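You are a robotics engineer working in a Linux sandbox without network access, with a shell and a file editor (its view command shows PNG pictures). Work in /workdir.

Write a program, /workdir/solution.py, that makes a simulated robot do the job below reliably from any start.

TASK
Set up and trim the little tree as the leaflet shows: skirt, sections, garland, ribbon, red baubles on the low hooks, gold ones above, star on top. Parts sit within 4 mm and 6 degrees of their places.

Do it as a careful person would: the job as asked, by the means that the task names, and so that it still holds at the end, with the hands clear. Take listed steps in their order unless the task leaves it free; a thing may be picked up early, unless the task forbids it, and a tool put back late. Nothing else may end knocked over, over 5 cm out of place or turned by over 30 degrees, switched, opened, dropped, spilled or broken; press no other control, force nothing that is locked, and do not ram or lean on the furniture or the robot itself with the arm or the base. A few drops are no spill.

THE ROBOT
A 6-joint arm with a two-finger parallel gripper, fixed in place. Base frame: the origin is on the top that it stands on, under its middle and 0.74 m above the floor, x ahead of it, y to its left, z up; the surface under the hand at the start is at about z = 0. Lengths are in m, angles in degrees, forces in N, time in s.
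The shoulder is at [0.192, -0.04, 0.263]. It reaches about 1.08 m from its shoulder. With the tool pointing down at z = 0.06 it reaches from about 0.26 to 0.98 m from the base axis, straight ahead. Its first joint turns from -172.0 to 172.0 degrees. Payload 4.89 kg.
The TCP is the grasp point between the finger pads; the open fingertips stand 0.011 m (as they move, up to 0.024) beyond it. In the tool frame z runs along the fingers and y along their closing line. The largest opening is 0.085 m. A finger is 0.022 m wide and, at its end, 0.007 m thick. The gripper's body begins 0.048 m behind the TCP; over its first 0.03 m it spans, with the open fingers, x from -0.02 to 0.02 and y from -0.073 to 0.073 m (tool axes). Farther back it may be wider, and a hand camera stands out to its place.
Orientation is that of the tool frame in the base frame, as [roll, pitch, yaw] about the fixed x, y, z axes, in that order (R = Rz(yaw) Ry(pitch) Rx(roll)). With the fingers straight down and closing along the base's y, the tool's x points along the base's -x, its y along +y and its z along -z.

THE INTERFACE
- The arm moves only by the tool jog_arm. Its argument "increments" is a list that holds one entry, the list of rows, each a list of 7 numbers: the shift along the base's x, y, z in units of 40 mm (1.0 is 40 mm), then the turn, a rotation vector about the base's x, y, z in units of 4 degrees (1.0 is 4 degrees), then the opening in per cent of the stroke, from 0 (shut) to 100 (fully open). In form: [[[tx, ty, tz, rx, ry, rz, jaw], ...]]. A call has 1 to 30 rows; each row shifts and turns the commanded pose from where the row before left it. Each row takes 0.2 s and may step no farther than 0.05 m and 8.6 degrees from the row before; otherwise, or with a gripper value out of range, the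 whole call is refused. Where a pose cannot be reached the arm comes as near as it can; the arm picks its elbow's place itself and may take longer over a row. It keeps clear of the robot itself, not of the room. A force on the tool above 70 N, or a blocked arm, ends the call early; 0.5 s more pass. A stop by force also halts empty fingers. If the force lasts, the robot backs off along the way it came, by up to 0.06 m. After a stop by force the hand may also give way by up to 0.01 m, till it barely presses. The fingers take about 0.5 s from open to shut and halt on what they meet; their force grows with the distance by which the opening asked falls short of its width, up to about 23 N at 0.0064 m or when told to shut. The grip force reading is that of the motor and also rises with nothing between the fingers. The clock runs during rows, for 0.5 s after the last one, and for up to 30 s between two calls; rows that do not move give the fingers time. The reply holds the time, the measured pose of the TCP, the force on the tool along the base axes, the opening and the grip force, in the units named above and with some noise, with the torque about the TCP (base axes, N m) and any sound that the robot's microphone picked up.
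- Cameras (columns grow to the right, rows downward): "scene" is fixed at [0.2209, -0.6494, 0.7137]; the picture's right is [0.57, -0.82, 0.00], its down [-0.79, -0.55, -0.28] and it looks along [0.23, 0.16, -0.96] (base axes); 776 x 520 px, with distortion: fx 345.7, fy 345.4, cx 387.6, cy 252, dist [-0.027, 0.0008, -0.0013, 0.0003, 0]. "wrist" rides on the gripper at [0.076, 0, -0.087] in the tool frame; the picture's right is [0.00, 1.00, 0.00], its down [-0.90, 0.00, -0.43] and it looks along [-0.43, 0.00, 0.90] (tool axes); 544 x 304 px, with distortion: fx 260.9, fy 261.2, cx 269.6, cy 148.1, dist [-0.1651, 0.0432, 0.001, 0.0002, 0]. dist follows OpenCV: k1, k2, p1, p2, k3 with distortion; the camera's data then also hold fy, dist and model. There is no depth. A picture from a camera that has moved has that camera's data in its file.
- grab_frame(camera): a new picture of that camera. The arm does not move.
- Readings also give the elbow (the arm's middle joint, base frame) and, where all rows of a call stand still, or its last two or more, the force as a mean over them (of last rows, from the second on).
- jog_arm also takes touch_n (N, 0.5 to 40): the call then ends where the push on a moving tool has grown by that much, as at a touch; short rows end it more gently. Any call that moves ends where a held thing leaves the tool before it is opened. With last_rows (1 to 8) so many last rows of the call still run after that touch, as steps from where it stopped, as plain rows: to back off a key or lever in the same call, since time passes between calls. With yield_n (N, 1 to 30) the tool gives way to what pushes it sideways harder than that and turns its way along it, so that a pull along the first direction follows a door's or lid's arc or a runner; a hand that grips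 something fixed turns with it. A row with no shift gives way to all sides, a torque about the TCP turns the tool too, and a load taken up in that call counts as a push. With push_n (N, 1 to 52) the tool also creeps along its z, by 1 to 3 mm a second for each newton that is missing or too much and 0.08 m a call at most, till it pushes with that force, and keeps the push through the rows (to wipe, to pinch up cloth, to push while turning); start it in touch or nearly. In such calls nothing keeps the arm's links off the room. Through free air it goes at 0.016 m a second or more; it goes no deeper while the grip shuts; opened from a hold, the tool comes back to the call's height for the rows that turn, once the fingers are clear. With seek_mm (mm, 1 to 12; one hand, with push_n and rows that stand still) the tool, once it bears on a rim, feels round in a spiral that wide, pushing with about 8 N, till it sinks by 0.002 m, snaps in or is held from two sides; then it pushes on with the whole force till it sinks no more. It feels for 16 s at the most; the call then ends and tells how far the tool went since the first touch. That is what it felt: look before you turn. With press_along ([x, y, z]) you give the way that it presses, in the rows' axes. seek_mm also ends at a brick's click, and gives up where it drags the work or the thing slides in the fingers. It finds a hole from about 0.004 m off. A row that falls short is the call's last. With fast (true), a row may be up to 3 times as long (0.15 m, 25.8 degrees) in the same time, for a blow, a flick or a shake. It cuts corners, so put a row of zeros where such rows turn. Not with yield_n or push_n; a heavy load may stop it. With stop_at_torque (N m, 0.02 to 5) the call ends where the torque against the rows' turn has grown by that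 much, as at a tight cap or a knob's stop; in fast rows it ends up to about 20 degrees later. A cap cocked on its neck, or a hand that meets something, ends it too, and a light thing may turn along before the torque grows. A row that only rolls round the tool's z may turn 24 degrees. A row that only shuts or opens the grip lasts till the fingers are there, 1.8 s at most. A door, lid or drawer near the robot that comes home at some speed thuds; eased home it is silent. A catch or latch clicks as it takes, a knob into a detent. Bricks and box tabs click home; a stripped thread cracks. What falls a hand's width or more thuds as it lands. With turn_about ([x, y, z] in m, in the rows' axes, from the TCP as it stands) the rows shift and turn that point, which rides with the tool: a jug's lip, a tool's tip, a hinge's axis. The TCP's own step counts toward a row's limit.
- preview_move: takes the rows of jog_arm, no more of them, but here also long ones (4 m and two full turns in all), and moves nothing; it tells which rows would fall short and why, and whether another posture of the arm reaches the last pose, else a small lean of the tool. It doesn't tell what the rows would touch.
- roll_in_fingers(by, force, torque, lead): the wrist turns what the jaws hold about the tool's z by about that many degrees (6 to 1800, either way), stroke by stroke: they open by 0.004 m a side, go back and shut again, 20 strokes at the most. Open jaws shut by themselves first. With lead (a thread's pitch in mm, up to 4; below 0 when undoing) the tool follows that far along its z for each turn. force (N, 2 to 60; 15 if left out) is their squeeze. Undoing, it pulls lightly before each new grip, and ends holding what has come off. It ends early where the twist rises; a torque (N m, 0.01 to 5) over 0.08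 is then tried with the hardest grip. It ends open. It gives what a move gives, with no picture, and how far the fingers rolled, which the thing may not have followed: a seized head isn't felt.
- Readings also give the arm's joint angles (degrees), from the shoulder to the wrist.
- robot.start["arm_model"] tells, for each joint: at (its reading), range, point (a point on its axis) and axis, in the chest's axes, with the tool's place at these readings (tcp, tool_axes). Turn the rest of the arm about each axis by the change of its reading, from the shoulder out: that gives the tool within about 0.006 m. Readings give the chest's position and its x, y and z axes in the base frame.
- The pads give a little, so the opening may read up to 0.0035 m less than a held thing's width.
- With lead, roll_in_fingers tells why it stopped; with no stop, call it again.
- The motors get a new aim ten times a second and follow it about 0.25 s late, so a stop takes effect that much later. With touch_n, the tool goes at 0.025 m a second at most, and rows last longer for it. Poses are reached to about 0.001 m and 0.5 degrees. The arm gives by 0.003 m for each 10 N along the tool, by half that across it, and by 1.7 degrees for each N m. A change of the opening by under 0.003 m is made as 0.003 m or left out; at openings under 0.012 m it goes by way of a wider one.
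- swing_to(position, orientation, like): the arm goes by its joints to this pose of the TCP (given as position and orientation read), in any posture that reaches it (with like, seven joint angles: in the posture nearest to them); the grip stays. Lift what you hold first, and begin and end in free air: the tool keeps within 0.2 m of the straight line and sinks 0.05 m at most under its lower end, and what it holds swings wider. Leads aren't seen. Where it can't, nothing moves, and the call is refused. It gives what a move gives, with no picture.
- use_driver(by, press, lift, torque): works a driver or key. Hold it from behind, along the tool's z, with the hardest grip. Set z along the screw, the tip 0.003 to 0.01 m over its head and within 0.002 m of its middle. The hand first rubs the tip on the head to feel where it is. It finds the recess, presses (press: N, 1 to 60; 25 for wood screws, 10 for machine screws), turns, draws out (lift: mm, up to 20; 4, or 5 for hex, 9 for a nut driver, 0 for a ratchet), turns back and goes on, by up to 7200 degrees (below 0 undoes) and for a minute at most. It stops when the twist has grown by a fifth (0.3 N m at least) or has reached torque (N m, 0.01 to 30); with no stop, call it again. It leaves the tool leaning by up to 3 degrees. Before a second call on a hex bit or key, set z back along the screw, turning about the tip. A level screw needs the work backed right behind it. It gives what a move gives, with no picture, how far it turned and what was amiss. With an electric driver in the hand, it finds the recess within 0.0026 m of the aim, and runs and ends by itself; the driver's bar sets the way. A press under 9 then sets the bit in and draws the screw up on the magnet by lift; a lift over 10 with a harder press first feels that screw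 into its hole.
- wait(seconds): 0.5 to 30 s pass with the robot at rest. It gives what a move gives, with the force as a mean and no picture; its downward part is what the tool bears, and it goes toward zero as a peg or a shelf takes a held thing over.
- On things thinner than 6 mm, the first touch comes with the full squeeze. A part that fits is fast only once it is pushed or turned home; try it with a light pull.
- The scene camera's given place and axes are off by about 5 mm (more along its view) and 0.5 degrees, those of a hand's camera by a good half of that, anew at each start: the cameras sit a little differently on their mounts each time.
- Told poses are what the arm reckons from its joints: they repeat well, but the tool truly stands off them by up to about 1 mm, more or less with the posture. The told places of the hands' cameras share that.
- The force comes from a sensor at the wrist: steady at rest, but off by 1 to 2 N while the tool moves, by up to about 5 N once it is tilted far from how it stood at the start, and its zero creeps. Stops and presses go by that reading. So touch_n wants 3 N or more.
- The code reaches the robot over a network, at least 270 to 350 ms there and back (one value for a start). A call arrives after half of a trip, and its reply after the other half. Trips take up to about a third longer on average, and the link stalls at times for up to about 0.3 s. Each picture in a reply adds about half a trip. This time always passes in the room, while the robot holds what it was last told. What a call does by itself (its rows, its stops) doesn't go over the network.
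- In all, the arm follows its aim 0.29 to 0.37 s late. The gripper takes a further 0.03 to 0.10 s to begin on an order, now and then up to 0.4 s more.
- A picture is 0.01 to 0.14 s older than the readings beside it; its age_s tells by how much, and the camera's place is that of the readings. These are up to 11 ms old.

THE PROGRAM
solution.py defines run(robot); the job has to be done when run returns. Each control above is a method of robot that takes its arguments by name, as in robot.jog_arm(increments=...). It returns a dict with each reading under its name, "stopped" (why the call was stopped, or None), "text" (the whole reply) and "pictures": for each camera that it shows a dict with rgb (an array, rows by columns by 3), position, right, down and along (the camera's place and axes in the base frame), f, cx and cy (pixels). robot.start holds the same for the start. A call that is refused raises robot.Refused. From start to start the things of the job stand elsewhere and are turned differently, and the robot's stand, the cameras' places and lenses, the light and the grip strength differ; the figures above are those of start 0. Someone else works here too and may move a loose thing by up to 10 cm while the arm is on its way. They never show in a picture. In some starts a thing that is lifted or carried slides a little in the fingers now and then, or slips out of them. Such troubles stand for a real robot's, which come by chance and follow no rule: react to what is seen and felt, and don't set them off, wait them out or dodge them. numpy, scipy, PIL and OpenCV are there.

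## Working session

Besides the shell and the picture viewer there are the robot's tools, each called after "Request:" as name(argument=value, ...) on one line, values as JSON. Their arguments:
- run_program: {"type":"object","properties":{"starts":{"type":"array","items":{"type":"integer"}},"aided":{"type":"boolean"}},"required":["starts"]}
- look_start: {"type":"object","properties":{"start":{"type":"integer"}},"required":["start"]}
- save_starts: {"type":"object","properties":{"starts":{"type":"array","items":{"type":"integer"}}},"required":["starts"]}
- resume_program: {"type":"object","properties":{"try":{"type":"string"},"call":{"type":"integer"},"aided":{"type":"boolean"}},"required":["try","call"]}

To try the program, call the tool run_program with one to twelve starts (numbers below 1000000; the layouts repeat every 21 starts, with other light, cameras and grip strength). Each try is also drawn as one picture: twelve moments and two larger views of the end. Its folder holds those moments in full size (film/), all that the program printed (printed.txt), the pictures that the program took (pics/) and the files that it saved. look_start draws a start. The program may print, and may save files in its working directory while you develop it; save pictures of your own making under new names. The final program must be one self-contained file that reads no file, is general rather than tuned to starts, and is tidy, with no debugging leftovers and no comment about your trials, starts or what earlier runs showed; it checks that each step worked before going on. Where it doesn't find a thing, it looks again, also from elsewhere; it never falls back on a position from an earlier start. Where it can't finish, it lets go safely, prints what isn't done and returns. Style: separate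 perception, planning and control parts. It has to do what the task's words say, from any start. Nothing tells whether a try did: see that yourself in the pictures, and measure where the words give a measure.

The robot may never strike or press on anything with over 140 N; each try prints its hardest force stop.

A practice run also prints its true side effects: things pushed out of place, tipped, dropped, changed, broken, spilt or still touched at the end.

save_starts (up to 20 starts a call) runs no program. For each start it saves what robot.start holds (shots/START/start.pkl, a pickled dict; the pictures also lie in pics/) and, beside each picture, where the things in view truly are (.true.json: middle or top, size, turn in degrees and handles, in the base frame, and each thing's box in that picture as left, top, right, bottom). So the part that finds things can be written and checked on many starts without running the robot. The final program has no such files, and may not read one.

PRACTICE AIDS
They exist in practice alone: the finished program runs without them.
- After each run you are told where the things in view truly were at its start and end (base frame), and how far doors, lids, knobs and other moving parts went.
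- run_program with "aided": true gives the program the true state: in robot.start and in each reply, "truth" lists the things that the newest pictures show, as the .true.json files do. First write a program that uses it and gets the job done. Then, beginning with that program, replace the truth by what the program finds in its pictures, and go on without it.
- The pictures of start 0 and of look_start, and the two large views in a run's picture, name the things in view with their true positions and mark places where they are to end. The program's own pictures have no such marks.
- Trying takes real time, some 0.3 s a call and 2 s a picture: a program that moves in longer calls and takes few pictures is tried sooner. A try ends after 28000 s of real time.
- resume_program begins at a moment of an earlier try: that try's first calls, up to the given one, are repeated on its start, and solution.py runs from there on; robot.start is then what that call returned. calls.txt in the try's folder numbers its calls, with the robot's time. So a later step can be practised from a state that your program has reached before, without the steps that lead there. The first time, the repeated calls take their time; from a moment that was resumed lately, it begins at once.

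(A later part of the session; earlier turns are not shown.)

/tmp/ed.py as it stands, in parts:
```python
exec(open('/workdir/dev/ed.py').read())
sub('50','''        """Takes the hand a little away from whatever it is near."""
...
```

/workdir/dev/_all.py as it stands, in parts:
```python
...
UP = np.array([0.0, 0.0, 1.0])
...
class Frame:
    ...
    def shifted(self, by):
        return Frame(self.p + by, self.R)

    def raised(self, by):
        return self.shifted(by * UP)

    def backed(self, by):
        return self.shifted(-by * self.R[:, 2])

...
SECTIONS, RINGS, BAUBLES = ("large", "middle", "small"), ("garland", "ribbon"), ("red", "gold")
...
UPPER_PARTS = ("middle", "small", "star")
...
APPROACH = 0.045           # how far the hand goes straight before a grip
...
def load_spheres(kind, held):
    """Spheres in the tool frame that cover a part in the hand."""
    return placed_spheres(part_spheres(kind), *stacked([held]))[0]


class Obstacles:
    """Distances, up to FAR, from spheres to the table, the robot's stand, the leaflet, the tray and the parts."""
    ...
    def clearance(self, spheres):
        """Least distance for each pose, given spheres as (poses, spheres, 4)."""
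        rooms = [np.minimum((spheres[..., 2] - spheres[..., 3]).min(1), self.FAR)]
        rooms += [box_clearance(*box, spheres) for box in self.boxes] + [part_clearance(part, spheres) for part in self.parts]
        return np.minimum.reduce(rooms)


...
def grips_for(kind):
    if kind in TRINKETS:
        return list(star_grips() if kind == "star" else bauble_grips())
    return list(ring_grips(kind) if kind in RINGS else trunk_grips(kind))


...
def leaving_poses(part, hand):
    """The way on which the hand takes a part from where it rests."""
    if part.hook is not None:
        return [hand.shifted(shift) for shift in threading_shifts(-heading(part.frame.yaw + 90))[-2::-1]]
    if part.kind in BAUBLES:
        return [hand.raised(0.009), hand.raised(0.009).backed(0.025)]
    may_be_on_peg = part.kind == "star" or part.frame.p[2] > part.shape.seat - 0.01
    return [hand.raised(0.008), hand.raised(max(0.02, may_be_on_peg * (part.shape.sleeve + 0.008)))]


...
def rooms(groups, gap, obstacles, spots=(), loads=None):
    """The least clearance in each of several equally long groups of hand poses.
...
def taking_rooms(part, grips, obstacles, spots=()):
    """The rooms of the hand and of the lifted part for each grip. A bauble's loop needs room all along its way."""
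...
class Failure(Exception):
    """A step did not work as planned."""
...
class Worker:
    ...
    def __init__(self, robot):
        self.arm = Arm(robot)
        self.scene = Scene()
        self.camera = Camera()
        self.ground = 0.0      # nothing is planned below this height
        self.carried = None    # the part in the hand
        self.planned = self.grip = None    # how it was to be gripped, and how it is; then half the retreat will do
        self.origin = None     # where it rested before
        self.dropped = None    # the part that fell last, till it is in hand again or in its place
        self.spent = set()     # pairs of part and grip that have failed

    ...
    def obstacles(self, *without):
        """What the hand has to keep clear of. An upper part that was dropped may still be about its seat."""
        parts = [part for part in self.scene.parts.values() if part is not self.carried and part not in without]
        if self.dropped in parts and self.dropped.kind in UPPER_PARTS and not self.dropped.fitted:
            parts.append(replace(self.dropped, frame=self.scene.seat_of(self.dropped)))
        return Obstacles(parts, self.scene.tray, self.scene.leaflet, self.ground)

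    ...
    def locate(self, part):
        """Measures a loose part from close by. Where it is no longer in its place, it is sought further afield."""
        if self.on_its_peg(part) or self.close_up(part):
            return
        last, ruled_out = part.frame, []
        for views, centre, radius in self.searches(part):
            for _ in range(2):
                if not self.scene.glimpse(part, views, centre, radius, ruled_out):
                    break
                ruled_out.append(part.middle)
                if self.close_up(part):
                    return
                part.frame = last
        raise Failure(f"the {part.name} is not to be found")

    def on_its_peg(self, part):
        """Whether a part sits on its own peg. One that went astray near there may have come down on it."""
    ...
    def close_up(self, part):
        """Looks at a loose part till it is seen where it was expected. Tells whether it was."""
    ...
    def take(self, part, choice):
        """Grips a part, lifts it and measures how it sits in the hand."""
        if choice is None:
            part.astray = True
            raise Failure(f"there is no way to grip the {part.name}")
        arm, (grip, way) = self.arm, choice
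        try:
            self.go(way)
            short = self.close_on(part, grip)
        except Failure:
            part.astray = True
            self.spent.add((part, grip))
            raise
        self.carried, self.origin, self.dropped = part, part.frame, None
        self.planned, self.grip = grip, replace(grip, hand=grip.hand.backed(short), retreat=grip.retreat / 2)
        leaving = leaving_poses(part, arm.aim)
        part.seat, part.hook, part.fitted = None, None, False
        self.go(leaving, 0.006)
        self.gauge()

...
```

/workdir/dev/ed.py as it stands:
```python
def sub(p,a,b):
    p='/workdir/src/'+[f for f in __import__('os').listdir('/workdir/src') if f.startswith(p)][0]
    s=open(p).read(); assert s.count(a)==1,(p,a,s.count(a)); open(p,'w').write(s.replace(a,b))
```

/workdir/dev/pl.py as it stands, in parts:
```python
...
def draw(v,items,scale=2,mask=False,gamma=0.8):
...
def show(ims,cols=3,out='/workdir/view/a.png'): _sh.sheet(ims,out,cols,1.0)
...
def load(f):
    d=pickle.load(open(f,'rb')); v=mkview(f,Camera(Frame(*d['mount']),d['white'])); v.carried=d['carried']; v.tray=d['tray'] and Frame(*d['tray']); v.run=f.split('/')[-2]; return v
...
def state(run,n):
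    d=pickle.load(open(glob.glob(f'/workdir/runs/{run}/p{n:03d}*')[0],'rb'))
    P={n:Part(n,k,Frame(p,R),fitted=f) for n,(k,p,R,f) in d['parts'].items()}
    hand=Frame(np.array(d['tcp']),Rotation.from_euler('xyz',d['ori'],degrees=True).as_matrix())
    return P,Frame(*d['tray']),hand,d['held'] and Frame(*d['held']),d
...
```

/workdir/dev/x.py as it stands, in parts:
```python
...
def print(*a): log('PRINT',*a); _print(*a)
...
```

```bash
cd /workdir; cat dev/pl.py; cat dev/rs.py; cat src/10_geom.py
```

```text
exec(open('/workdir/dev/lib.py').read())
import sys,time
sys.path.insert(0,'/workdir/dev')
import sheet as _sh
RUNS=['011_start1','013_start0','013_start4','013_start13','013_start14']
def files(run,pat): return sorted(glob.glob(f'/workdir/runs/{run}/p*{pat}*.pkl'))
def mkview(f,cam):
    d=pickle.load(open(f,'rb'))
    hand=Frame(np.array(d['tcp']),Rotation.from_euler('xyz',d['ori'],degrees=True).as_matrix())
    v=View(d,hand,d['gap'],cam); v.name=f.split('/')[-1][:-4]; v.gap=d['gap']
    v.parts={n:Part(n,k,None if p is None else Frame(p,R),fitted=ft) for n,(k,p,R,ft) in d.get('parts',{}).items()}
    v.held=None if d.get('held') is None else Frame(*d['held'])
    v.truth=d.get('truth') or []
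    return v
def draw(v,items,scale=2,mask=False,gamma=0.8):
    im=(255*(v.data['rgb'][:,:,::-1]/255.)**gamma).astype(np.uint8)
    if mask: im[np.isnan(v.cues[0])]=im[np.isnan(v.cues[0])]//2+np.array([100,0,100],np.uint8)
    im=cv2.resize(im,None,fx=scale,fy=scale,interpolation=cv2.INTER_CUBIC)
    for o,f in items:
        g=v.eye.inverse()@f; _,px,_=v.contour(o,g.p,g.R)
        for u in px:
            if np.all(np.abs(u)<2000): cv2.circle(im,tuple(int(round(c*16)) for c in (u+0.5)*scale-0.5),14,(255,255,0),-1,cv2.LINE_AA,4)
    cv2.putText(im,v.name,(4,14),0,0.5,(255,0,255),1)
    return im
def show(ims,cols=3,out='/workdir/view/a.png'): _sh.sheet(ims,out,cols,1.0)
MOUNTS=pickle.load(open('/workdir/dev/mounts.pkl','rb'))
_cams={}
def camera(run):
    if run not in _cams:
        c=_cams[run]=Camera(nudge(MOUNTS[run][0])); mkview(files(run,'002')[0],c)
    return _cams[run]
def views(run,*pats): return [mkview(f,camera(run)) for p in pats for f in files(run,p)]
def rectify(v,frame,ex,ey,o,xr,yr,res=0.0004,gamma=0.7,grid=0.02,zf=None):
    xs=np.arange(xr[0],xr[1],res); ys=np.arange(yr[1],yr[0],-res)
    X=np.asarray(o)+xs[None,:,None]*np.asarray(ex)+ys[:,None,None]*np.asarray(ey)
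    if zf: X[...,2]=zf(np.hypot(X[...,0],X[...,1]))
    uv=v.pixels((v.eye.inverse()@frame)(X)).astype(np.float32)
    im=cv2.remap(v.data['rgb'][:,:,::-1].copy(),uv[...,0],uv[...,1],cv2.INTER_CUBIC)
    im=(255*(im/255.)**gamma).astype(np.uint8); ov=im.copy()
    for x in np.arange(np.ceil(xr[0]/grid)*grid,xr[1],grid):
        c=int(round((x-xr[0])/res)); cv2.line(ov,(c,0),(c,im.shape[0]),(255,255,0),1)
        for i in (im,ov): cv2.putText(i,f'{x*1000:.0f}',(c+2,12),0,0.35,(255,0,0),1)
    for y in np.arange(np.ceil(yr[0]/grid)*grid,yr[1],grid):
        r=int(round((yr[1]-y)/res)); cv2.line(ov,(0,r),(im.shape[1],r),(255,255,0),1)
        for i in (im,ov): cv2.putText(i,f'{y*1000:.0f}',(2,r-2),0,0.35,(0,0,255),1)
    return cv2.addWeighted(im,0.75,ov,0.25,0)
def load(f):
    d=pickle.load(open(f,'rb')); v=mkview(f,Camera(Frame(*d['mount']),d['white'])); v.carried=d['carried']; v.tray=d['tray'] and Frame(*d['tray']); v.run=f.split('/')[-2]; return v
def loads(runs,pat): return [load(f) for f in sorted(glob.glob(f'/workdir/runs/{runs}/p*{pat}.pkl'))]
ZC={'large':0.0465,'middle':0.0435,'small':0.0495,'garland':0.005,'red':0.028,'gold':0.028,'skirt':0.022,'ribbon':0.009,'star':0.039,'stand':0.047}
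def true_of(v,kind,near=None):
    T=[t for t in v.truth if kind in t['name'].split()]
    if near is not None: T.sort(key=lambda t:np.linalg.norm(t['centre']-near))
    if not T: return None,None
    return upright(np.array(T[0]['centre'])-ZC[kind]*UP,T[0]['yaw']),T[0]
def state(run,n):
    d=pickle.load(open(glob.glob(f'/workdir/runs/{run}/p{n:03d}*')[0],'rb'))
    P={n:Part(n,k,Frame(p,R),fitted=f) for n,(k,p,R,f) in d['parts'].items()}
    hand=Frame(np.array(d['tcp']),Rotation.from_euler('xyz',d['ori'],degrees=True).as_matrix())
    return P,Frame(*d['tray']),hand,d['held'] and Frame(*d['held']),d
def slacks(poses):
    p,R=stacked(poses); a,l=solve_arm(p,R); near,far=arm_spheres(*l); h=placed_spheres(hand_spheres(STROKE),p,R)
    o=dict(joint=0.003*np.minimum(a-JOINT_LOW,JOINT_HIGH-a).min(1),mast=mast_room(p,*l),hf=sphere_clearance(h,far)-0.01,hc=sphere_clearance(h,COLUMN)-0.012,nc=sphere_clearance(near,COLUMN)-0.024,hp=box_clearance(*PLATE,h)-0.002,ap=box_clearance(*PLATE,np.concatenate([near,far[:,:4]],1))-0.025)
    return {k:np.round(1000*v).astype(int).tolist() for k,v in o.items() if v.min()<0.02},np.round(a[[0,3,-1]]).astype(int).tolist()
"""usage: rs.py run picture-number : writes dev/state.py, prints the call to resume at"""
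exec(open('/workdir/dev/pl.py').read())
import re
run,n=sys.argv[1],int(sys.argv[2])
f=glob.glob(f'/workdir/runs/{run}/p{n:03d}_*.pkl')[0]; d=pickle.load(open(f,'rb'))
first=pickle.load(open(sorted(glob.glob(f'/workdir/runs/{run}/p*_skirt_*.pkl'))[0],'rb'))
leaf=[l for l in open(f'/workdir/runs/{run}/log.txt') if l.startswith('leaflet (')][0]
nums=[float(x) for x in re.findall(r'-?\d+\.\d*(?:e-?\d+)?',leaf)]
S=dict(parts={k:(v[1].tolist(),v[2].tolist(),bool(v[3])) for k,v in d['parts'].items()},tray=[a.tolist() for a in d['tray']],mount=[a.tolist() for a in d['mount']],white=d['white'].tolist(),leaflet=nums,
  places=[first['parts'][k][1].tolist() for k in ('skirt','large','garland','middle','ribbon','small') if d['parts'][k][3]])
open('/workdir/dev/state.py','w').write('STATE='+repr(S)+'''
def _restore(r,job,robot):
    S=STATE; sc=job.scene; F=lambda a:Frame(np.array(a[0]),np.array(a[1]))
    sc.tray=F(S['tray']); job.camera.mount=F(S['mount']); job.camera.white=np.array(S['white']); sc.leaflet=upright(S['leaflet'][:3],S['leaflet'][3]); sc.places=[np.array(p) for p in S['places']]
    for k,v in S['parts'].items():
        p=sc.parts[k]; p.frame=F(v); p.fitted=v[2]
        if p.seat is not None and np.linalg.norm((sc.tray@p.seat).p-p.frame.p)>0.004: p.seat=None
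    for p in sc.of_kind(*BAUBLES):
        if p.fitted: p.hook=min(range(4),key=lambda k:np.linalg.norm(hung_frame(sc.parts[TIER[p.kind]],k).p-p.frame.p))
_wrap(Job,'__init__',_restore)
''')
calls=[l.split() for l in open(f'/workdir/runs/{run}/calls.txt') if 'grab_frame' in l and l[0].isdigit()]
print(f.split('/')[-1],'resume at call',int(calls[n-1][0])-1,calls[n-1])

# ======================================================================================
# Geometry
# ======================================================================================

UP = np.array([0.0, 0.0, 1.0])


def heading(angle):
    """Level unit vector(s) at this angle from the x axis."""
    a = np.radians(angle)
    return np.stack([np.cos(a), np.sin(a), np.zeros_like(a)], -1)


def bearing(v):
    return float(np.degrees(np.arctan2(v[1], v[0])))


def wrap(angle, period=360.0):
    return (angle + period / 2) % period - period / 2


def unit(v):
    return v / np.linalg.norm(v, axis=-1, keepdims=True)


def spin(angle):
    """Rotation about the vertical."""
    return np.column_stack([heading(angle), heading(angle + 90), UP])


def turn(vector):
    """Rotation given as a vector in degrees."""
    return Rotation.from_rotvec(vector, degrees=True).as_matrix()


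@dataclass(frozen=True)
class Frame:
    """A rigid placement. A part's frame has its origin at its foot and z along its axis."""
    p: np.ndarray
    R: np.ndarray = field(default_factory=lambda: np.eye(3))

    def __call__(self, points):
        return np.asarray(points, float) @ self.R.T + self.p

    def __matmul__(self, other):
        return Frame(self(other.p), self.R @ other.R)

    def inverse(self):
        return Frame(-self.R.T @ self.p, self.R.T)

    def shifted(self, by):
        return Frame(self.p + by, self.R)

    def raised(self, by):
        return self.shifted(by * UP)

    def backed(self, by):
        return self.shifted(-by * self.R[:, 2])

    @property
    def yaw(self):
        return bearing(self.R[:, 0])

    @property
    def tilt(self):
        return float(np.degrees(np.arccos(np.clip(self.R[2, 2], -1, 1))))

    @property
    def on_table(self):
        return self.tilt < 0.1 and abs(self.p[2]) < 2e-4


def upright(p, yaw=0.0):
    return Frame(np.array(p, float), spin(yaw))


def turned(R):
    return Frame(np.zeros(3), R)


def stacked(frames):
    return np.array([f.p for f in frames]), np.array([f.R for f in frames])


def all_round(count):
    """Directions spread evenly over the sphere."""
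    k = np.arange(count)
    z = 1 - (2 * k + 1) / count
    return np.sqrt(1 - z * z)[:, None] * heading(137.5 * k) + z[:, None] * UP


def hand_turns(yaw, lean, roll):
    return Rotation.from_euler("ZYX", np.stack([yaw, lean, roll + 180.0], -1), degrees=True).as_matrix()


def hand_pose(p, yaw, lean=0.0, roll=0.0):
    """The hand with its camera towards yaw. It leans to the camera's side if lean > 0; roll is about its x."""
    return Frame(np.array(p, float), hand_turns(yaw, lean, roll))


def hand_angles(pose):
    """Yaw, lean and roll as hand_pose takes them."""
    lean = float(np.degrees(np.arcsin(np.clip(-pose.R[2, 0], -1, 1))))
    rest = hand_pose(pose.p, pose.yaw, lean).R.T @ pose.R
    return pose.yaw, lean, float(np.degrees(np.arctan2(rest[2, 1], rest[1, 1])))


# --- The robot ---

SHOULDER = np.array([0.06, 0.0, 0.263])          # on the first joint's axis
UPPER_ARM, FOREARM, WRIST_OFFSET, WRIST_LINK, TOOL_LENGTH = 0.425, 0.392, 0.134, 0.1, 0.242
JOINT_LOW = np.array([-150.0, -94.0, 10.0, -64.0, 18.0, -177.0])
JOINT_HIGH = np.array([64.0, 109.0, 160.0, 269.0, 150.0, 177.0])
MAST = np.array([-0.0875, -0.1667])
PLATE = upright([0.013, -0.04, 0.0845]), np.array([0.1395, 0.177, 0.0185])       # that the arm stands on: middle and half size
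COLUMN = np.array([[*SHOULDER[:2], z, 0.075] for z in (0.12, 0.17, 0.22, 0.28)])
STROKE, EMPTY_GAP = 0.085, 0.0008
CAMERA_AT = np.array([0.076, 0.0, -0.087])       # in the tool frame
CAMERA_LOOKS = np.array([-0.43, 0.0, 0.903])
WORK_LOW, WORK_HIGH = np.array([-0.1, -1.15]), np.array([0.7, 0.25])     # the part of the table top that is searched


def fingertip(gap):
    """How far the fingertips stand beyond the TCP at this opening."""
    return float(np.sqrt(0.057 ** 2 - (gap / 2 - 0.0052) ** 2) - 0.0327)


def finger_blocks(gap):
    """The corners, in the tool frame, of blocks that cover what the wrist camera sees of the fingers."""
    g, tip = gap / 2, fingertip(gap)
    pad = [(x, g + y, tip - z) for x in (-0.011, 0.011)
           for y, z in ((0, 0), (0.007, 0), (0, 0.038), (0.014, 0.038), (0.013, 0.012))]
    knuckle = [(x, g + y, tip - z) for x in (-0.019, 0.019)
               for y, z in ((0.001, 0.038), (0.013, 0.036), (0.001, 0.052), (0.013, 0.052))]
    knuckle += [(x, y, -0.062) for x in (-0.019, 0.019) for y in (0.007, 0.02)]
    lever = [(x, y, z) for x in (-0.014, 0.014)
             for y, z in ((g + 0.007, tip - 0.037), (g + 0.029, tip - 0.041), (0.07, -0.066 - 0.25 * g), (g + 0.007, -0.07))]
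    return [np.array(block) * [1, side, 1] for block in (pad, knuckle, lever) for side in (-1, 1)]


# --- The kit ---

@dataclass(frozen=True)
class Kind:
    """outline: strokes (r0, z0, r1, z1, half thickness) revolved about the part's axis."""
    outline: tuple
    seat: float = 0.0          # height of its foot on the finished tree
    sleeve: float = 0.0        # how far it slides on to the part below
    middle: float = 0.0        # height of its middle
    period: float = 0.0        # the turn about its axis after which it looks the same; 0 if round
    hook: float = 0.0          # radius of the hooks' notches

    @property
    def radius(self):
        return max(max(r0, r1) + thick for r0, _, r1, _, thick in self.outline)


KINDS = {
    "stand": Kind(((0.048, 0.004, 0.015, 0.018, 0.004), (0, 0.02, 0, 0.06, 0.0095), (0, 0.06, 0, 0.088, 0.0063))),
    "skirt": Kind(((0.082, 0.002, 0.018, 0.024, 0.003), (0.014, 0.026, 0.014, 0.041, 0.003)), 0.001, 0.07, 0.012),
    "large": Kind(((0.012, 0.045, 0.104, 0.008, 0.007), (0, 0.005, 0, 0.064, 0.0097),
                   (0, 0.06, 0, 0.092, 0.0063)), 0.0705, 0.025, 0.02, 90.0, 0.120),
    "garland": Kind(((0.064, 0.005, 0.064, 0.005, 0.005),), 0.104, 0.0, 0.005),
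    "middle": Kind(((0.012, 0.039, 0.079, 0.008, 0.007), (0, 0.005, 0, 0.058, 0.0097),
                    (0, 0.06, 0, 0.086, 0.0063)), 0.1447, 0.025, 0.02, 90.0, 0.095),
    "ribbon": Kind(((0.050, 0.001, 0.044, 0.017, 0.0015),), 0.174, 0.0, 0.009),
    "small": Kind(((0.008, 0.05, 0.052, 0.008, 0.007), (0, 0.005, 0, 0.099, 0.005)), 0.2125, 0.025, 0.02, 360 / 13),
    "red": Kind(((0, 0.014, 0, 0.014, 0.014),), middle=0.014, period=180.0),
    "gold": Kind(((0, 0.014, 0, 0.014, 0.014),), middle=0.014, period=180.0),
    "star": Kind(((0, 0.009, 0, 0.02, 0.009), (0, 0.03, 0, 0.06, 0.006)), 0.294, 0.022, 0.048, 180.0),
}
SECTIONS, RINGS, BAUBLES = ("large", "middle", "small"), ("garland", "ribbon"), ("red", "gold")
TRINKETS = BAUBLES + ("star",)
UPPER_PARTS = ("middle", "small", "star")
TIER = {"red": "large", "gold": "middle"}
RING_UNDER = {"middle": "garland", "small": "ribbon"}
HOOK_NOTCH_Z, HOOK_TIP_OUT, HOOK_TIP_Z = 0.0042, 0.014, 0.0145
BALL_RADIUS, LOOP_Z, LOOP_RADIUS = 0.014, 0.044, 0.011
BAUBLE_LYING = Frame(BALL_RADIUS * UP, turn([104, 0, 0])) @ Frame(-BALL_RADIUS * UP)
SMALL_TIPPED = Frame(0.031 * UP, turn([0, -120, 0])) @ Frame(-0.0495 * UP)
RIBBON_SLOPE = 22.0
RIBBON_INVERTED = Frame(0.018 * UP, turn([180, 0, 0]))
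RIBBON_ON_EDGE = Frame(0.053 * UP, turn([0, 82, 0])) @ Frame(-0.009 * UP)
RING_RIM = {"garland": (0.069, 0.003), "ribbon": (0.0489, 0.007)}      # radius and height at which a fingertip can push it
BRANCH_RISE = 0.55         # towards the trunk, at the most, per unit of length
STAR_FACE = Frame(0.048 * UP, turn([0, -90, 0]) @ turn([90, 0, 0]))        # at its centre, with x along the top point
STAR_FACET = np.array([0.030 * heading(0.0), 0.0143 * heading(36.0), 0.007 * UP])      # tip, inner corner and bulge
SLEEVE_RADIUS, SLEEVE_LENGTH = 0.0088, 0.022
STAR_LYING = Frame(np.array([0.0, 0.0, 0.009]), turn([94, 0, 0]))
TRAY_HALF = np.array([0.12, 0.048, 0.005])
POCKETS = [np.array([x, y, 0.006]) for y in (-0.023, 0.023) for x in (-0.092, -0.046, 0.0, 0.046)]      # red, then gold
TRAY_STAR = np.array([0.096, 0.0, 0.010])
LEAFLET_WIDTH, LEAFLET_HEIGHT, LEAFLET_LEAN = 0.42, 0.31, 30.0


@dataclass(eq=False)
class Part:
    name: str
    kind: str
    frame: Frame = None        # None while it is not known where it is
    seat: Frame = None         # its place in the tray's frame, while it is there
    hook: int = None           # the hook that it hangs on
    fitted: bool = False
    astray: bool = False       # it may be some way off its frame, and lie in any way

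    @property
    def shape(self):
        return KINDS[self.kind]

    @property
    def middle(self):
        return self.frame(self.shape.middle * UP)

    @property
    def tipped(self):
        return self.kind in SECTIONS and self.frame.tilt > 60


def hook_notch(section, k):
    """The notch of a section's hook, and the level direction in which the hook points."""
    return section.frame(section.shape.hook * heading(90 * k) + HOOK_NOTCH_Z * UP), heading(section.frame.yaw + 90 * k)


def hung_frame(section, k):
    """A bauble on a hook, with its y pointing inwards."""
    notch, out = hook_notch(section, k)
    return upright(notch - (LOOP_Z + 0.0085) * UP, bearing(out) + 90)


def free_pockets(baubles):
    return [pocket for pocket in POCKETS if not any(np.allclose(part.seat.p, pocket) for part in baubles)]


@cache
def part_extras(kind):
    """Spheres round those features of a part that are not round about its axis."""
    shape = KINDS[kind]
    if shape.hook:
        wire = ((-0.008, 0.007), (0, HOOK_NOTCH_Z), (HOOK_TIP_OUT / 2, 0.0094), (HOOK_TIP_OUT, HOOK_TIP_Z))
        return [(*((shape.hook + out) * heading(a) + z * UP), 0.003) for a in (0, 90, 180, 270) for out, z in wire]
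    if kind in BAUBLES:
        wire = [(LOOP_RADIUS * np.cos(a), 0, LOOP_Z + LOOP_RADIUS * np.sin(a), 0.002) for a in np.arange(8) * np.pi / 4]
        return wire + [(0, 0, LOOP_Z, 0.005)]
    if kind == "star":
        return [(*STAR_FACE(r * heading(a)), thick) for a in range(0, 360, 72) for r, thick in ((0.028, 0.002), (0.017, 0.005))]
    return []


@cache
def body_spheres(kind):
    """Spheres in a part's own frame that cover what is round about its axis."""
    spheres = []
    for (r0, z0, r1, z1, thick), t in product(KINDS[kind].outline, (0.0, 0.5, 1.0)):
        r, z = r0 + t * (r1 - r0), z0 + t * (z1 - z0)
        spheres += [(*(r * heading(a) + z * UP), thick) for a in np.linspace(0, 360, 1 + int(r * 200), False)]
    return np.array(spheres)


@cache
def part_spheres(kind):
    """Spheres in a part's own frame that cover it."""
    return np.vstack([body_spheres(kind), *part_extras(kind)])


class Relief:
    """The height of whatever is uppermost on the table."""
    CELL = 0.003

    def __init__(self, parts, tray):
        axes = [np.arange(low, high, self.CELL) for low, high in zip(WORK_LOW, WORK_HIGH)]
        points = np.stack(np.meshgrid(*axes, 0.0, indexing="ij"), -1)[:, :, 0]
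        self.top = np.zeros(points.shape[:2])
        if tray is not None:
            self.top[np.all(np.abs(tray.inverse()(points)) < TRAY_HALF, -1)] = 2 * TRAY_HALF[2]
        for part in parts:
            r = np.linalg.norm((points - part.frame.p)[..., :2], axis=-1)
            for r0, z0, r1, z1, thick in part.shape.outline:
                t = np.clip((r - r0) / (r1 - r0), 0, 1) if r1 != r0 else 1.0
                height = (part.frame.p[2] + z0 + t * (z1 - z0) + thick) * (np.abs(r - r0 - t * (r1 - r0)) < thick + 0.002)
                self.top = np.maximum(self.top, height)

    def __call__(self, points):
        cells = np.clip(np.round((points[..., :2] - WORK_LOW) / self.CELL).astype(int), 0, np.subtract(self.top.shape, 1))
        return self.top[cells[..., 0], cells[..., 1]]
```

```bash
cd /workdir; cat > /tmp/a.py <<'E'
exec(open('/workdir/dev/pl.py').read())
vs=[load(glob.glob(f'/workdir/runs/067_start2/p{n:03d}*')[0]) for n in (56,57,58,61)]
show([draw(v,[],scale=1.5) for v in vs],2)
E
python3 /tmp/a.py; cat dev/lib.py | head -20
```

```text
import glob
_src=''.join(open(f).read() for f in sorted(glob.glob('/workdir/src/*.py')))
exec(compile(_src,'/workdir/dev/_all.py','exec'))
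open('/workdir/dev/_all.py','w').write(_src)
np.set_printoptions(precision=4,suppress=True,linewidth=200)
import json,pickle
from scipy import optimize
def truth_parts(T):
    P={}; n={'red':0,'gold':0}
    for t in T:
        nm=t['name']
        if 'holder' in nm: continue
        k=[k for k in ('stand','skirt','large','middle','small','garland','ribbon','star','red','gold') if k in nm.split()][0]
        c=np.array(t['centre']); kind=k
        z={'large':0.0465,'middle':0.0435,'small':0.0495,'garland':0.005}.get(k,t['size'][2]/2)
        if k in n: n[k]+=1; k=k+' '+str(n[k])
        P[k]=Part(k,kind,upright(c-z*UP,t['yaw']))
    return P
def layout(i):
    T=json.load(open(f'/workdir/shots/{i}/pics/000_scene.true.json'))['things']
```

View /workdir/view/a.png

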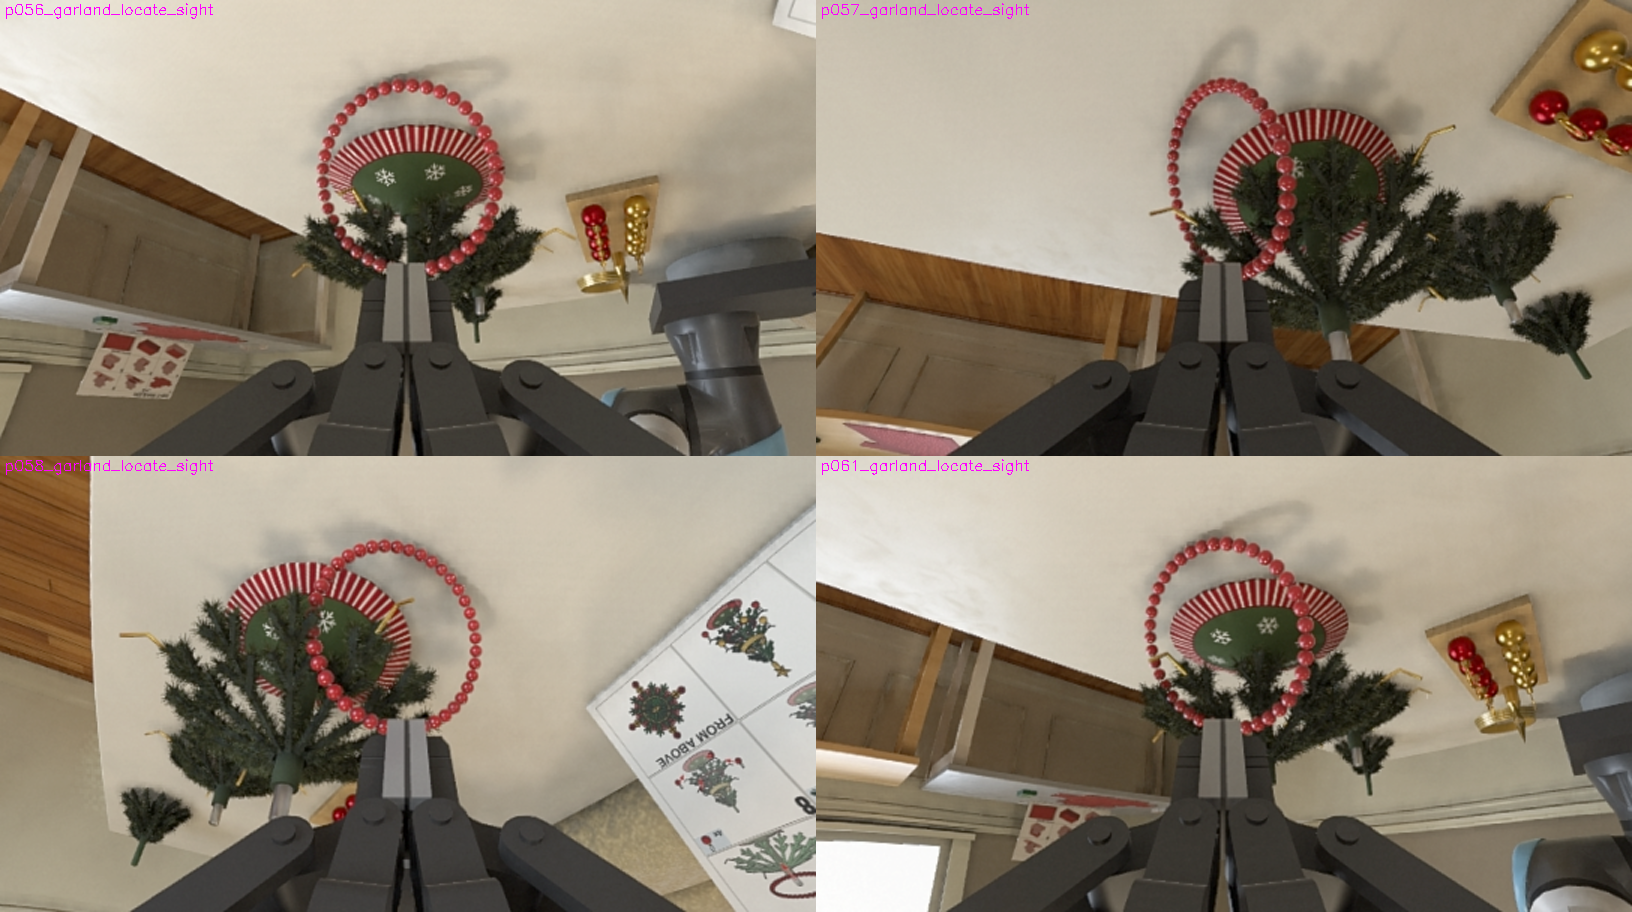

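```bash
cd /workdir; cat > /tmp/a.py <<'E'
exec(open('/workdir/dev/pl.py').read())
for run,n in (('067_start2',59),('067_start2',49),('067_start3014',51)):
    P,tray,hand,held,d=state(run,n)
    g=P['garland']; ob=Obstacles([p for p in P.values() if p is not g],tray)
    print(run,g.frame.p,g.frame.R[:,2],P['large'].frame.p,P['large'].frame.yaw)
    grips=grips_for('garland')
    hands=[g.frame@x.hand for x in grips]
    r=rooms([[h.backed(APPROACH*k/4) for k in range(5)] for h in hands],grips[0].opening,ob)[:,0]
    print('hand only',np.sort(r)[::-1][:8],(r>-0.003).sum())
    print('all',np.sort(taking_rooms(g,grips,ob)[:,0])[::-1][:5])
    n=g.frame.R[:,2]*np.sign(g.frame.R[2,2])
    for s in ([0,0,0],0.008*UP,0.02*UP,0.02*n,0.03*n,0.04*n,0.05*n,0.02*UP+0.02*n,0.02*UP+0.03*n,0.01*UP+0.04*n):
        print('  ',np.round(s,3),ob.clearance(load_spheres('garland',g.frame.shifted(s))[None]))
E
python3 /tmp/a.py
```

```text
067_start2 [ 0.3222 -0.6099  0.0566] [-0.0868 -0.858   0.5062] [ 0.3602 -0.5226  0.0705] 79.52678451496205
hand only [0.0231 0.0231 0.022  0.022  0.0211 0.0211 0.0194 0.0194] 97
all [-0.0055 -0.0055 -0.0055 -0.0055 -0.0055]
   [0 0 0] [-0.0082]
   [0.    0.    0.008] [-0.0073]
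   [0.   0.   0.02] [-0.0055]
   [-0.002 -0.017  0.01 ] [-0.0042]
   [-0.003 -0.026  0.015] [0.005]
   [-0.003 -0.034  0.02 ] [0.0146]
   [-0.004 -0.043  0.025] [0.0243]
   [-0.002 -0.017  0.03 ] [0.0099]
   [-0.003 -0.026  0.035] [0.0182]
   [-0.003 -0.034  0.03 ] [0.0199]
067_start2 [ 0.2881 -0.6427  0.0468] [-0.5558 -0.4526  0.6973] [ 0.3602 -0.5226  0.0705] 79.52678451496205
hand only [0.0367 0.0367 0.0339 0.0339 0.0331 0.0315 0.0315 0.0304] 244
all [0.0059 0.0059 0.0059 0.0059 0.0059]
   [0 0 0] [-0.007]
   [0.    0.    0.008] [0.0003]
   [0.   0.   0.02] [0.0059]
   [-0.011 -0.009  0.014] [0.0116]
   [-0.017 -0.014  0.021] [0.0203]
   [-0.022 -0.018  0.028] [0.0273]
   [-0.028 -0.023  0.035] [0.0343]
   [-0.011 -0.009  0.034] [0.0255]
   [-0.017 -0.014  0.041] [0.0354]
   [-0.022 -0.018  0.038] [0.0373]
067_start3014 [ 0.3677 -0.4753  0.1055] [0.0675 0.32   0.945 ] [ 0.3662 -0.5175  0.0705] 89.8881336832137
hand only [0.0084 0.0084 0.0083 0.0083 0.0083 0.0083 0.0083 0.0082] 332
all [0.0079 0.0079 0.0079 0.0079 0.0079]
   [0 0 0] [-0.0018]
   [0.    0.    0.008] [0.0048]
   [0.   0.   0.02] [0.0079]
   [0.001 0.006 0.019] [0.0037]
   [0.002 0.01  0.028] [0.0023]
   [0.003 0.013 0.038] [0.0027]
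   [0.003 0.016 0.047] [0.0085]
   [0.001 0.006 0.039] [0.005]
   [0.002 0.01  0.048] [0.0097]
   [0.003 0.013 0.048] [0.0088]
```

```bash
cd /workdir; cat > /tmp/e.py <<'E'
exec(open('/workdir/dev/ed.py').read())
sub('35','''        return [hand.raised(0.009), hand.raised(0.009).backed(0.025)]
''','''        return [hand.raised(0.009), hand.raised(0.009).backed(0.025)]
    if part.kind in RINGS and 40 < part.frame.tilt < 75:       # it leans on something, and a hook may reach through it
        return [hand.raised(0.004).shifted(0.006 * part.frame.R[:, 2]), hand.raised(0.01).shifted(0.04 * part.frame.R[:, 2])]
''')
sub('50','''the part that fell last, till it is in hand again or in its place''','''the part that fell last, till it has been found again''')
sub('50','''if self.dropped in parts and self.dropped.kind in UPPER_PARTS and not self.dropped.fitted:''','''if self.dropped in parts and self.dropped.kind in UPPER_PARTS:''')
sub('50','''        if self.on_its_peg(part) or self.close_up(part):
            return
        last, ruled_out = part.frame, []
''','''        if not (self.on_its_peg(part) or self.close_up(part) or self.seek(part)):
            raise Failure(f"the {part.name} is not to be found")
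        if part is self.dropped:
            self.dropped = None

    def seek(self, part):
        """Seeks a lost part from afar, and checks each likely spot from close by. Tells whether it was found."""
        last, ruled_out = part.frame, []
''')
sub('50','''                if self.close_up(part):
                    return
                part.frame = last
        raise Failure(f"the {part.name} is not to be found")
''','''                if self.close_up(part):
                    return True
                part.frame = last
        return False
''')
sub('50','''self.carried, self.origin, self.dropped = part, part.frame, None''','''self.carried, self.origin = part, part.frame''')
E
python3 /tmp/e.py; grep -n "dropped" src/*.py; grep -n "leaving_poses" src/*.py; cat dev/x.py | head -120; cat /tmp/pv.py; cat /tmp/nobaub.py
```

```text
src/50_worker.py:13:        self.dropped = None    # the part that fell last, till it has been found again
src/50_worker.py:19:        """What the hand has to keep clear of. An upper part that was dropped may still be about its seat."""
src/50_worker.py:21:        if self.dropped in parts and self.dropped.kind in UPPER_PARTS:
src/50_worker.py:22:            parts.append(replace(self.dropped, frame=self.scene.seat_of(self.dropped)))
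src/50_worker.py:34:            self.carried, self.dropped = None, part
src/50_worker.py:149:        if part is self.dropped:
src/50_worker.py:150:            self.dropped = None
src/35_grips.py:159:def leaving_poses(part, hand):
src/35_grips.py:196:    groups = [[hand.backed(APPROACH * k / 4) for k in range(5)] + leaving_poses(part, hand) for hand in hands]
src/35_grips.py:200:        lifted = leaving_poses(part, part.frame)[0].p
src/50_worker.py:227:            taking = [hand] + leaving_poses(part, hand)
src/50_worker.py:252:        leaving = leaving_poses(part, arm.aim)

# ---- dev instrumentation ----
import pickle, sys, time, traceback
_log=open('log.txt','w')
def log(*a): _log.write(' '.join(map(str,a))+'\n'); _log.flush()
_print=print
def print(*a): log('PRINT',*a); _print(*a)
np.set_printoptions(precision=4,suppress=True,linewidth=220)
ZC={'large':0.0465,'middle':0.0435,'small':0.0495,'garland':0.005,'red':0.028,'gold':0.028,'skirt':0.022,'ribbon':0.009,'star':0.039,'stand':0.047}
class D: n=0; job=None; truth=[]; seen={}; final={}
def _err(kind,frame):
    if kind in ('fallen star','distant star'): kind='star'
    if kind in ('fallen ball','distant ball','loop') and D.truth:
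        c=frame(0.028*UP); t=min([t for t in D.truth if 'mini' in t['name']] or D.truth,key=lambda t:np.linalg.norm(t['centre']-c))
        return 'err %.0f %.0f %.0f tilt %.0f/%.0f'%(*(1000*(c-t['centre'])),frame.tilt,t['tilt'])
    if kind not in ZC or not D.truth: return ''
    c=frame(ZC[kind]*UP); T=sorted([t for t in D.truth if kind in t['name'].split()],key=lambda t:np.linalg.norm(t['centre']-c))
    if not T: return 'unseen'
    t=T[0]; return 'err %.0f %.0f %.0f y%.0f tilt %.0f/%.0f'%(*(1000*(c-t['centre'])),wrap(frame.yaw-t['yaw'],KINDS[kind].period or 1e-9),frame.tilt,t['tilt'])
def _picture(self):
    r=self.robot.grab_frame(camera='wrist'); d=dict(r['pictures']['wrist']); l=self.reading; j=D.job
    st=[f.name for f in traceback.extract_stack() if f.name not in ('_picture','look','look_at','look_from','look_round','close_up','<listcomp>','<genexpr>','<lambda>','wrapped')][-2:]
    D.truth=r.get('truth') or []
    d.update(truth=D.truth,tcp=l['position'],ori=l['orientation'],gap=l['finger_gap'],held=(j.grip.held.p,j.grip.held.R) if j.carried else None,carried=j.carried and j.carried.name,
        mount=(j.camera.mount.p,j.camera.mount.R),white=j.camera.white,tray=j.scene.tray and (j.scene.tray.p,j.scene.tray.R),
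        parts={n:(p.kind,p.frame and p.frame.p,p.frame and p.frame.R,p.fitted) for n,p in j.scene.parts.items()})
    D.n+=1; tag=f'p{D.n:03d}_{D.cur}_'+'_'.join(st); pickle.dump(d,open(tag+'.pkl','wb')); log('  #',tag,'t',l['t'],'hand',np.round(self.pose.p,3),np.round(hand_angles(self.pose)))
    for t in D.truth:
        if 'bauble' in t['name']: continue
        o=D.seen.get(t['name']); c=np.array([*t['centre'],t['yaw']]); D.seen[t['name']]=c
        if o is not None and (np.linalg.norm((o-c)[:3])>0.0025 or abs(wrap((o-c)[3]))>2.5) and D.cur not in t['name']: log('   !! MOVED',tag,t['name'],np.round((c-o)*[1e3,1e3,1e3,1]),t.get('tilt'))
    for t in D.truth:
        if 'bauble' in t['name'] and t['centre'][2]>0.045 and D.cur in ('star','final'): D.final[(t['name'],round(t['centre'][0],2),round(t['centre'][1],2))]=t['tilt']
    return r['pictures']['wrist']
Arm.picture=_picture; D.cur='survey'
def _wrap(owner,name,after=None,before=None):
    f=owner[name] if isinstance(owner,dict) else getattr(owner,name)
    def wrapped(*a,**k):
        if before: before(*a,**k)
        r=f(*a,**k)
        if after: after(r,*a,**k)
        return r
    if isinstance(owner,dict): owner[name]=wrapped
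    else: setattr(owner,name,wrapped)
G=globals()
def _conv(r,fix,kind):
    if fix is None: log('     fix',kind,'None'); return
    key=(id(fix),fix.hits)
    if D.__dict__.get('last')==key: return
    D.last=key; inhand=D.job.carried is not None and D.job.carried.kind==kind
    f=D.job.arm.pose@fix.frame if inhand else fix.frame
    ch=''
    if inhand: d=D.job.grip.hand@fix.frame; ch='change %s %s'%(np.round(1000*d.p,1),np.round(Rotation.from_matrix(d.R).as_rotvec(degrees=True),1))
    log('     fix',kind,'OK' if r else '!!NO','%.2f/%.0f'%(fix.share,fix.sought),np.round(f.p,4),'yaw %.1f tilt %.1f'%(f.yaw,f.tilt),_err(kind,f),ch)
_wrap(G,'convincing',_conv)
_wrap(G,'calibrate',lambda r,s:log('mount',D.job.camera.mount.p,Rotation.from_matrix(D.job.camera.mount.R).as_rotvec(degrees=True),'share %.2f'%r,_err('stand',s[0][0].frame)))
_wrap(G,'find_leaflet',lambda r,v:log('leaflet',r and (r.p,r.yaw)))
_wrap(G,'measure_hanging',lambda r,v,k,h:log('     hung %.2f'%r.share,np.round(1000*(h.inverse()@r.frame)([0,0,0.014])-[0,0,14],1),'lat %.1f'%np.degrees((h.inverse()@r.frame).R[0,2]),_err(k,r.frame)))
def _cur(name): D.cur=name.split()[0]; log('==',name,'t',D.job.arm.reading['t'],'cpu %.0f'%time.process_time())
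_wrap(Job,'fit',before=lambda s,k:_cur(k)); _wrap(Job,'stand_back',before=lambda s:_cur('final')); _wrap(Job,'shift',before=lambda s,p,e:log('NOTE shift',p.name))
_wrap(Job,'ring_offset',lambda r,s,p:log('   ring off',np.round(1000*r,1)))
_wrap(Worker,'push',before=lambda s,p,d,l:log('NOTE push',D.cur,'%.1f'%(1000*l)))
_wrap(Worker,'check_hold',before=lambda s:s.carried and s.arm.gap<EMPTY_GAP and log('NOTE slip at',s.arm.pose.p,'from',s.origin.p))
_wrap(Worker,'choose_grip',lambda r,s,p,*a:log('   grip',p.name,'None') if r is None else log('   grip',p.name,np.round(hand_angles(r[0].hand)),'world',np.round(hand_angles(p.frame@r[0].hand))))
def _jog(r,s,poses,**o):
    l=s.reading
    if not r or o: log('     jog',o,'t',l['t'],l['position'],'left',np.round(1000*(poses[-1].p-s.pose.p),1),'F',l['wrist_force'],'gap',l['finger_gap'],str(l['stopped'])[:70])
_wrap(Arm,'jog',_jog)
_wrap(Arm,'can_follow',lambda r,s,p,*a: r or log('     !! preview refused',np.round(p[-1].p,3)))
_wrap(Job,'__init__',lambda r,s,robot:setattr(D,'job',s))
_run=run
def run(robot):
    try: _run(robot)
    except Exception: log(traceback.format_exc()); raise
    finally: log('FINAL bauble tilts',list(D.final.values())); log('END t',D.job.arm.reading['t'],'cpu %.0f'%time.process_time())
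_wrap(G,'measure_lean',lambda r,v,k,h:log('NOTE lean' if abs(r)>3 else '     lean','%.1f'%r,_err(k,h)))
_wrap(Arm,'grip',lambda r,s,o: o==0 and log('     shut to',s.gap))
def _cf(self, way, then=()):
    poses = [way[k] for k in np.unique(np.linspace(0, len(way) - 1, 30 - len(then)).round().astype(int))]
    try: t=self.robot.preview_move(increments=[self.rows(poses + list(then))])["text"]
    except self.robot.Refused as e: log('     !! preview REFUSED',e); return False
    if 'fall short' in t: log('     !! preview refused',len(way),len(then),t[:300].replace('\n',' '))
    return 'fall short' not in t
Arm.can_follow=_cf

Job.ORDER=tuple(k for k in Job.ORDER if k not in BAUBLES); Job.check_baubles=lambda s:None
```

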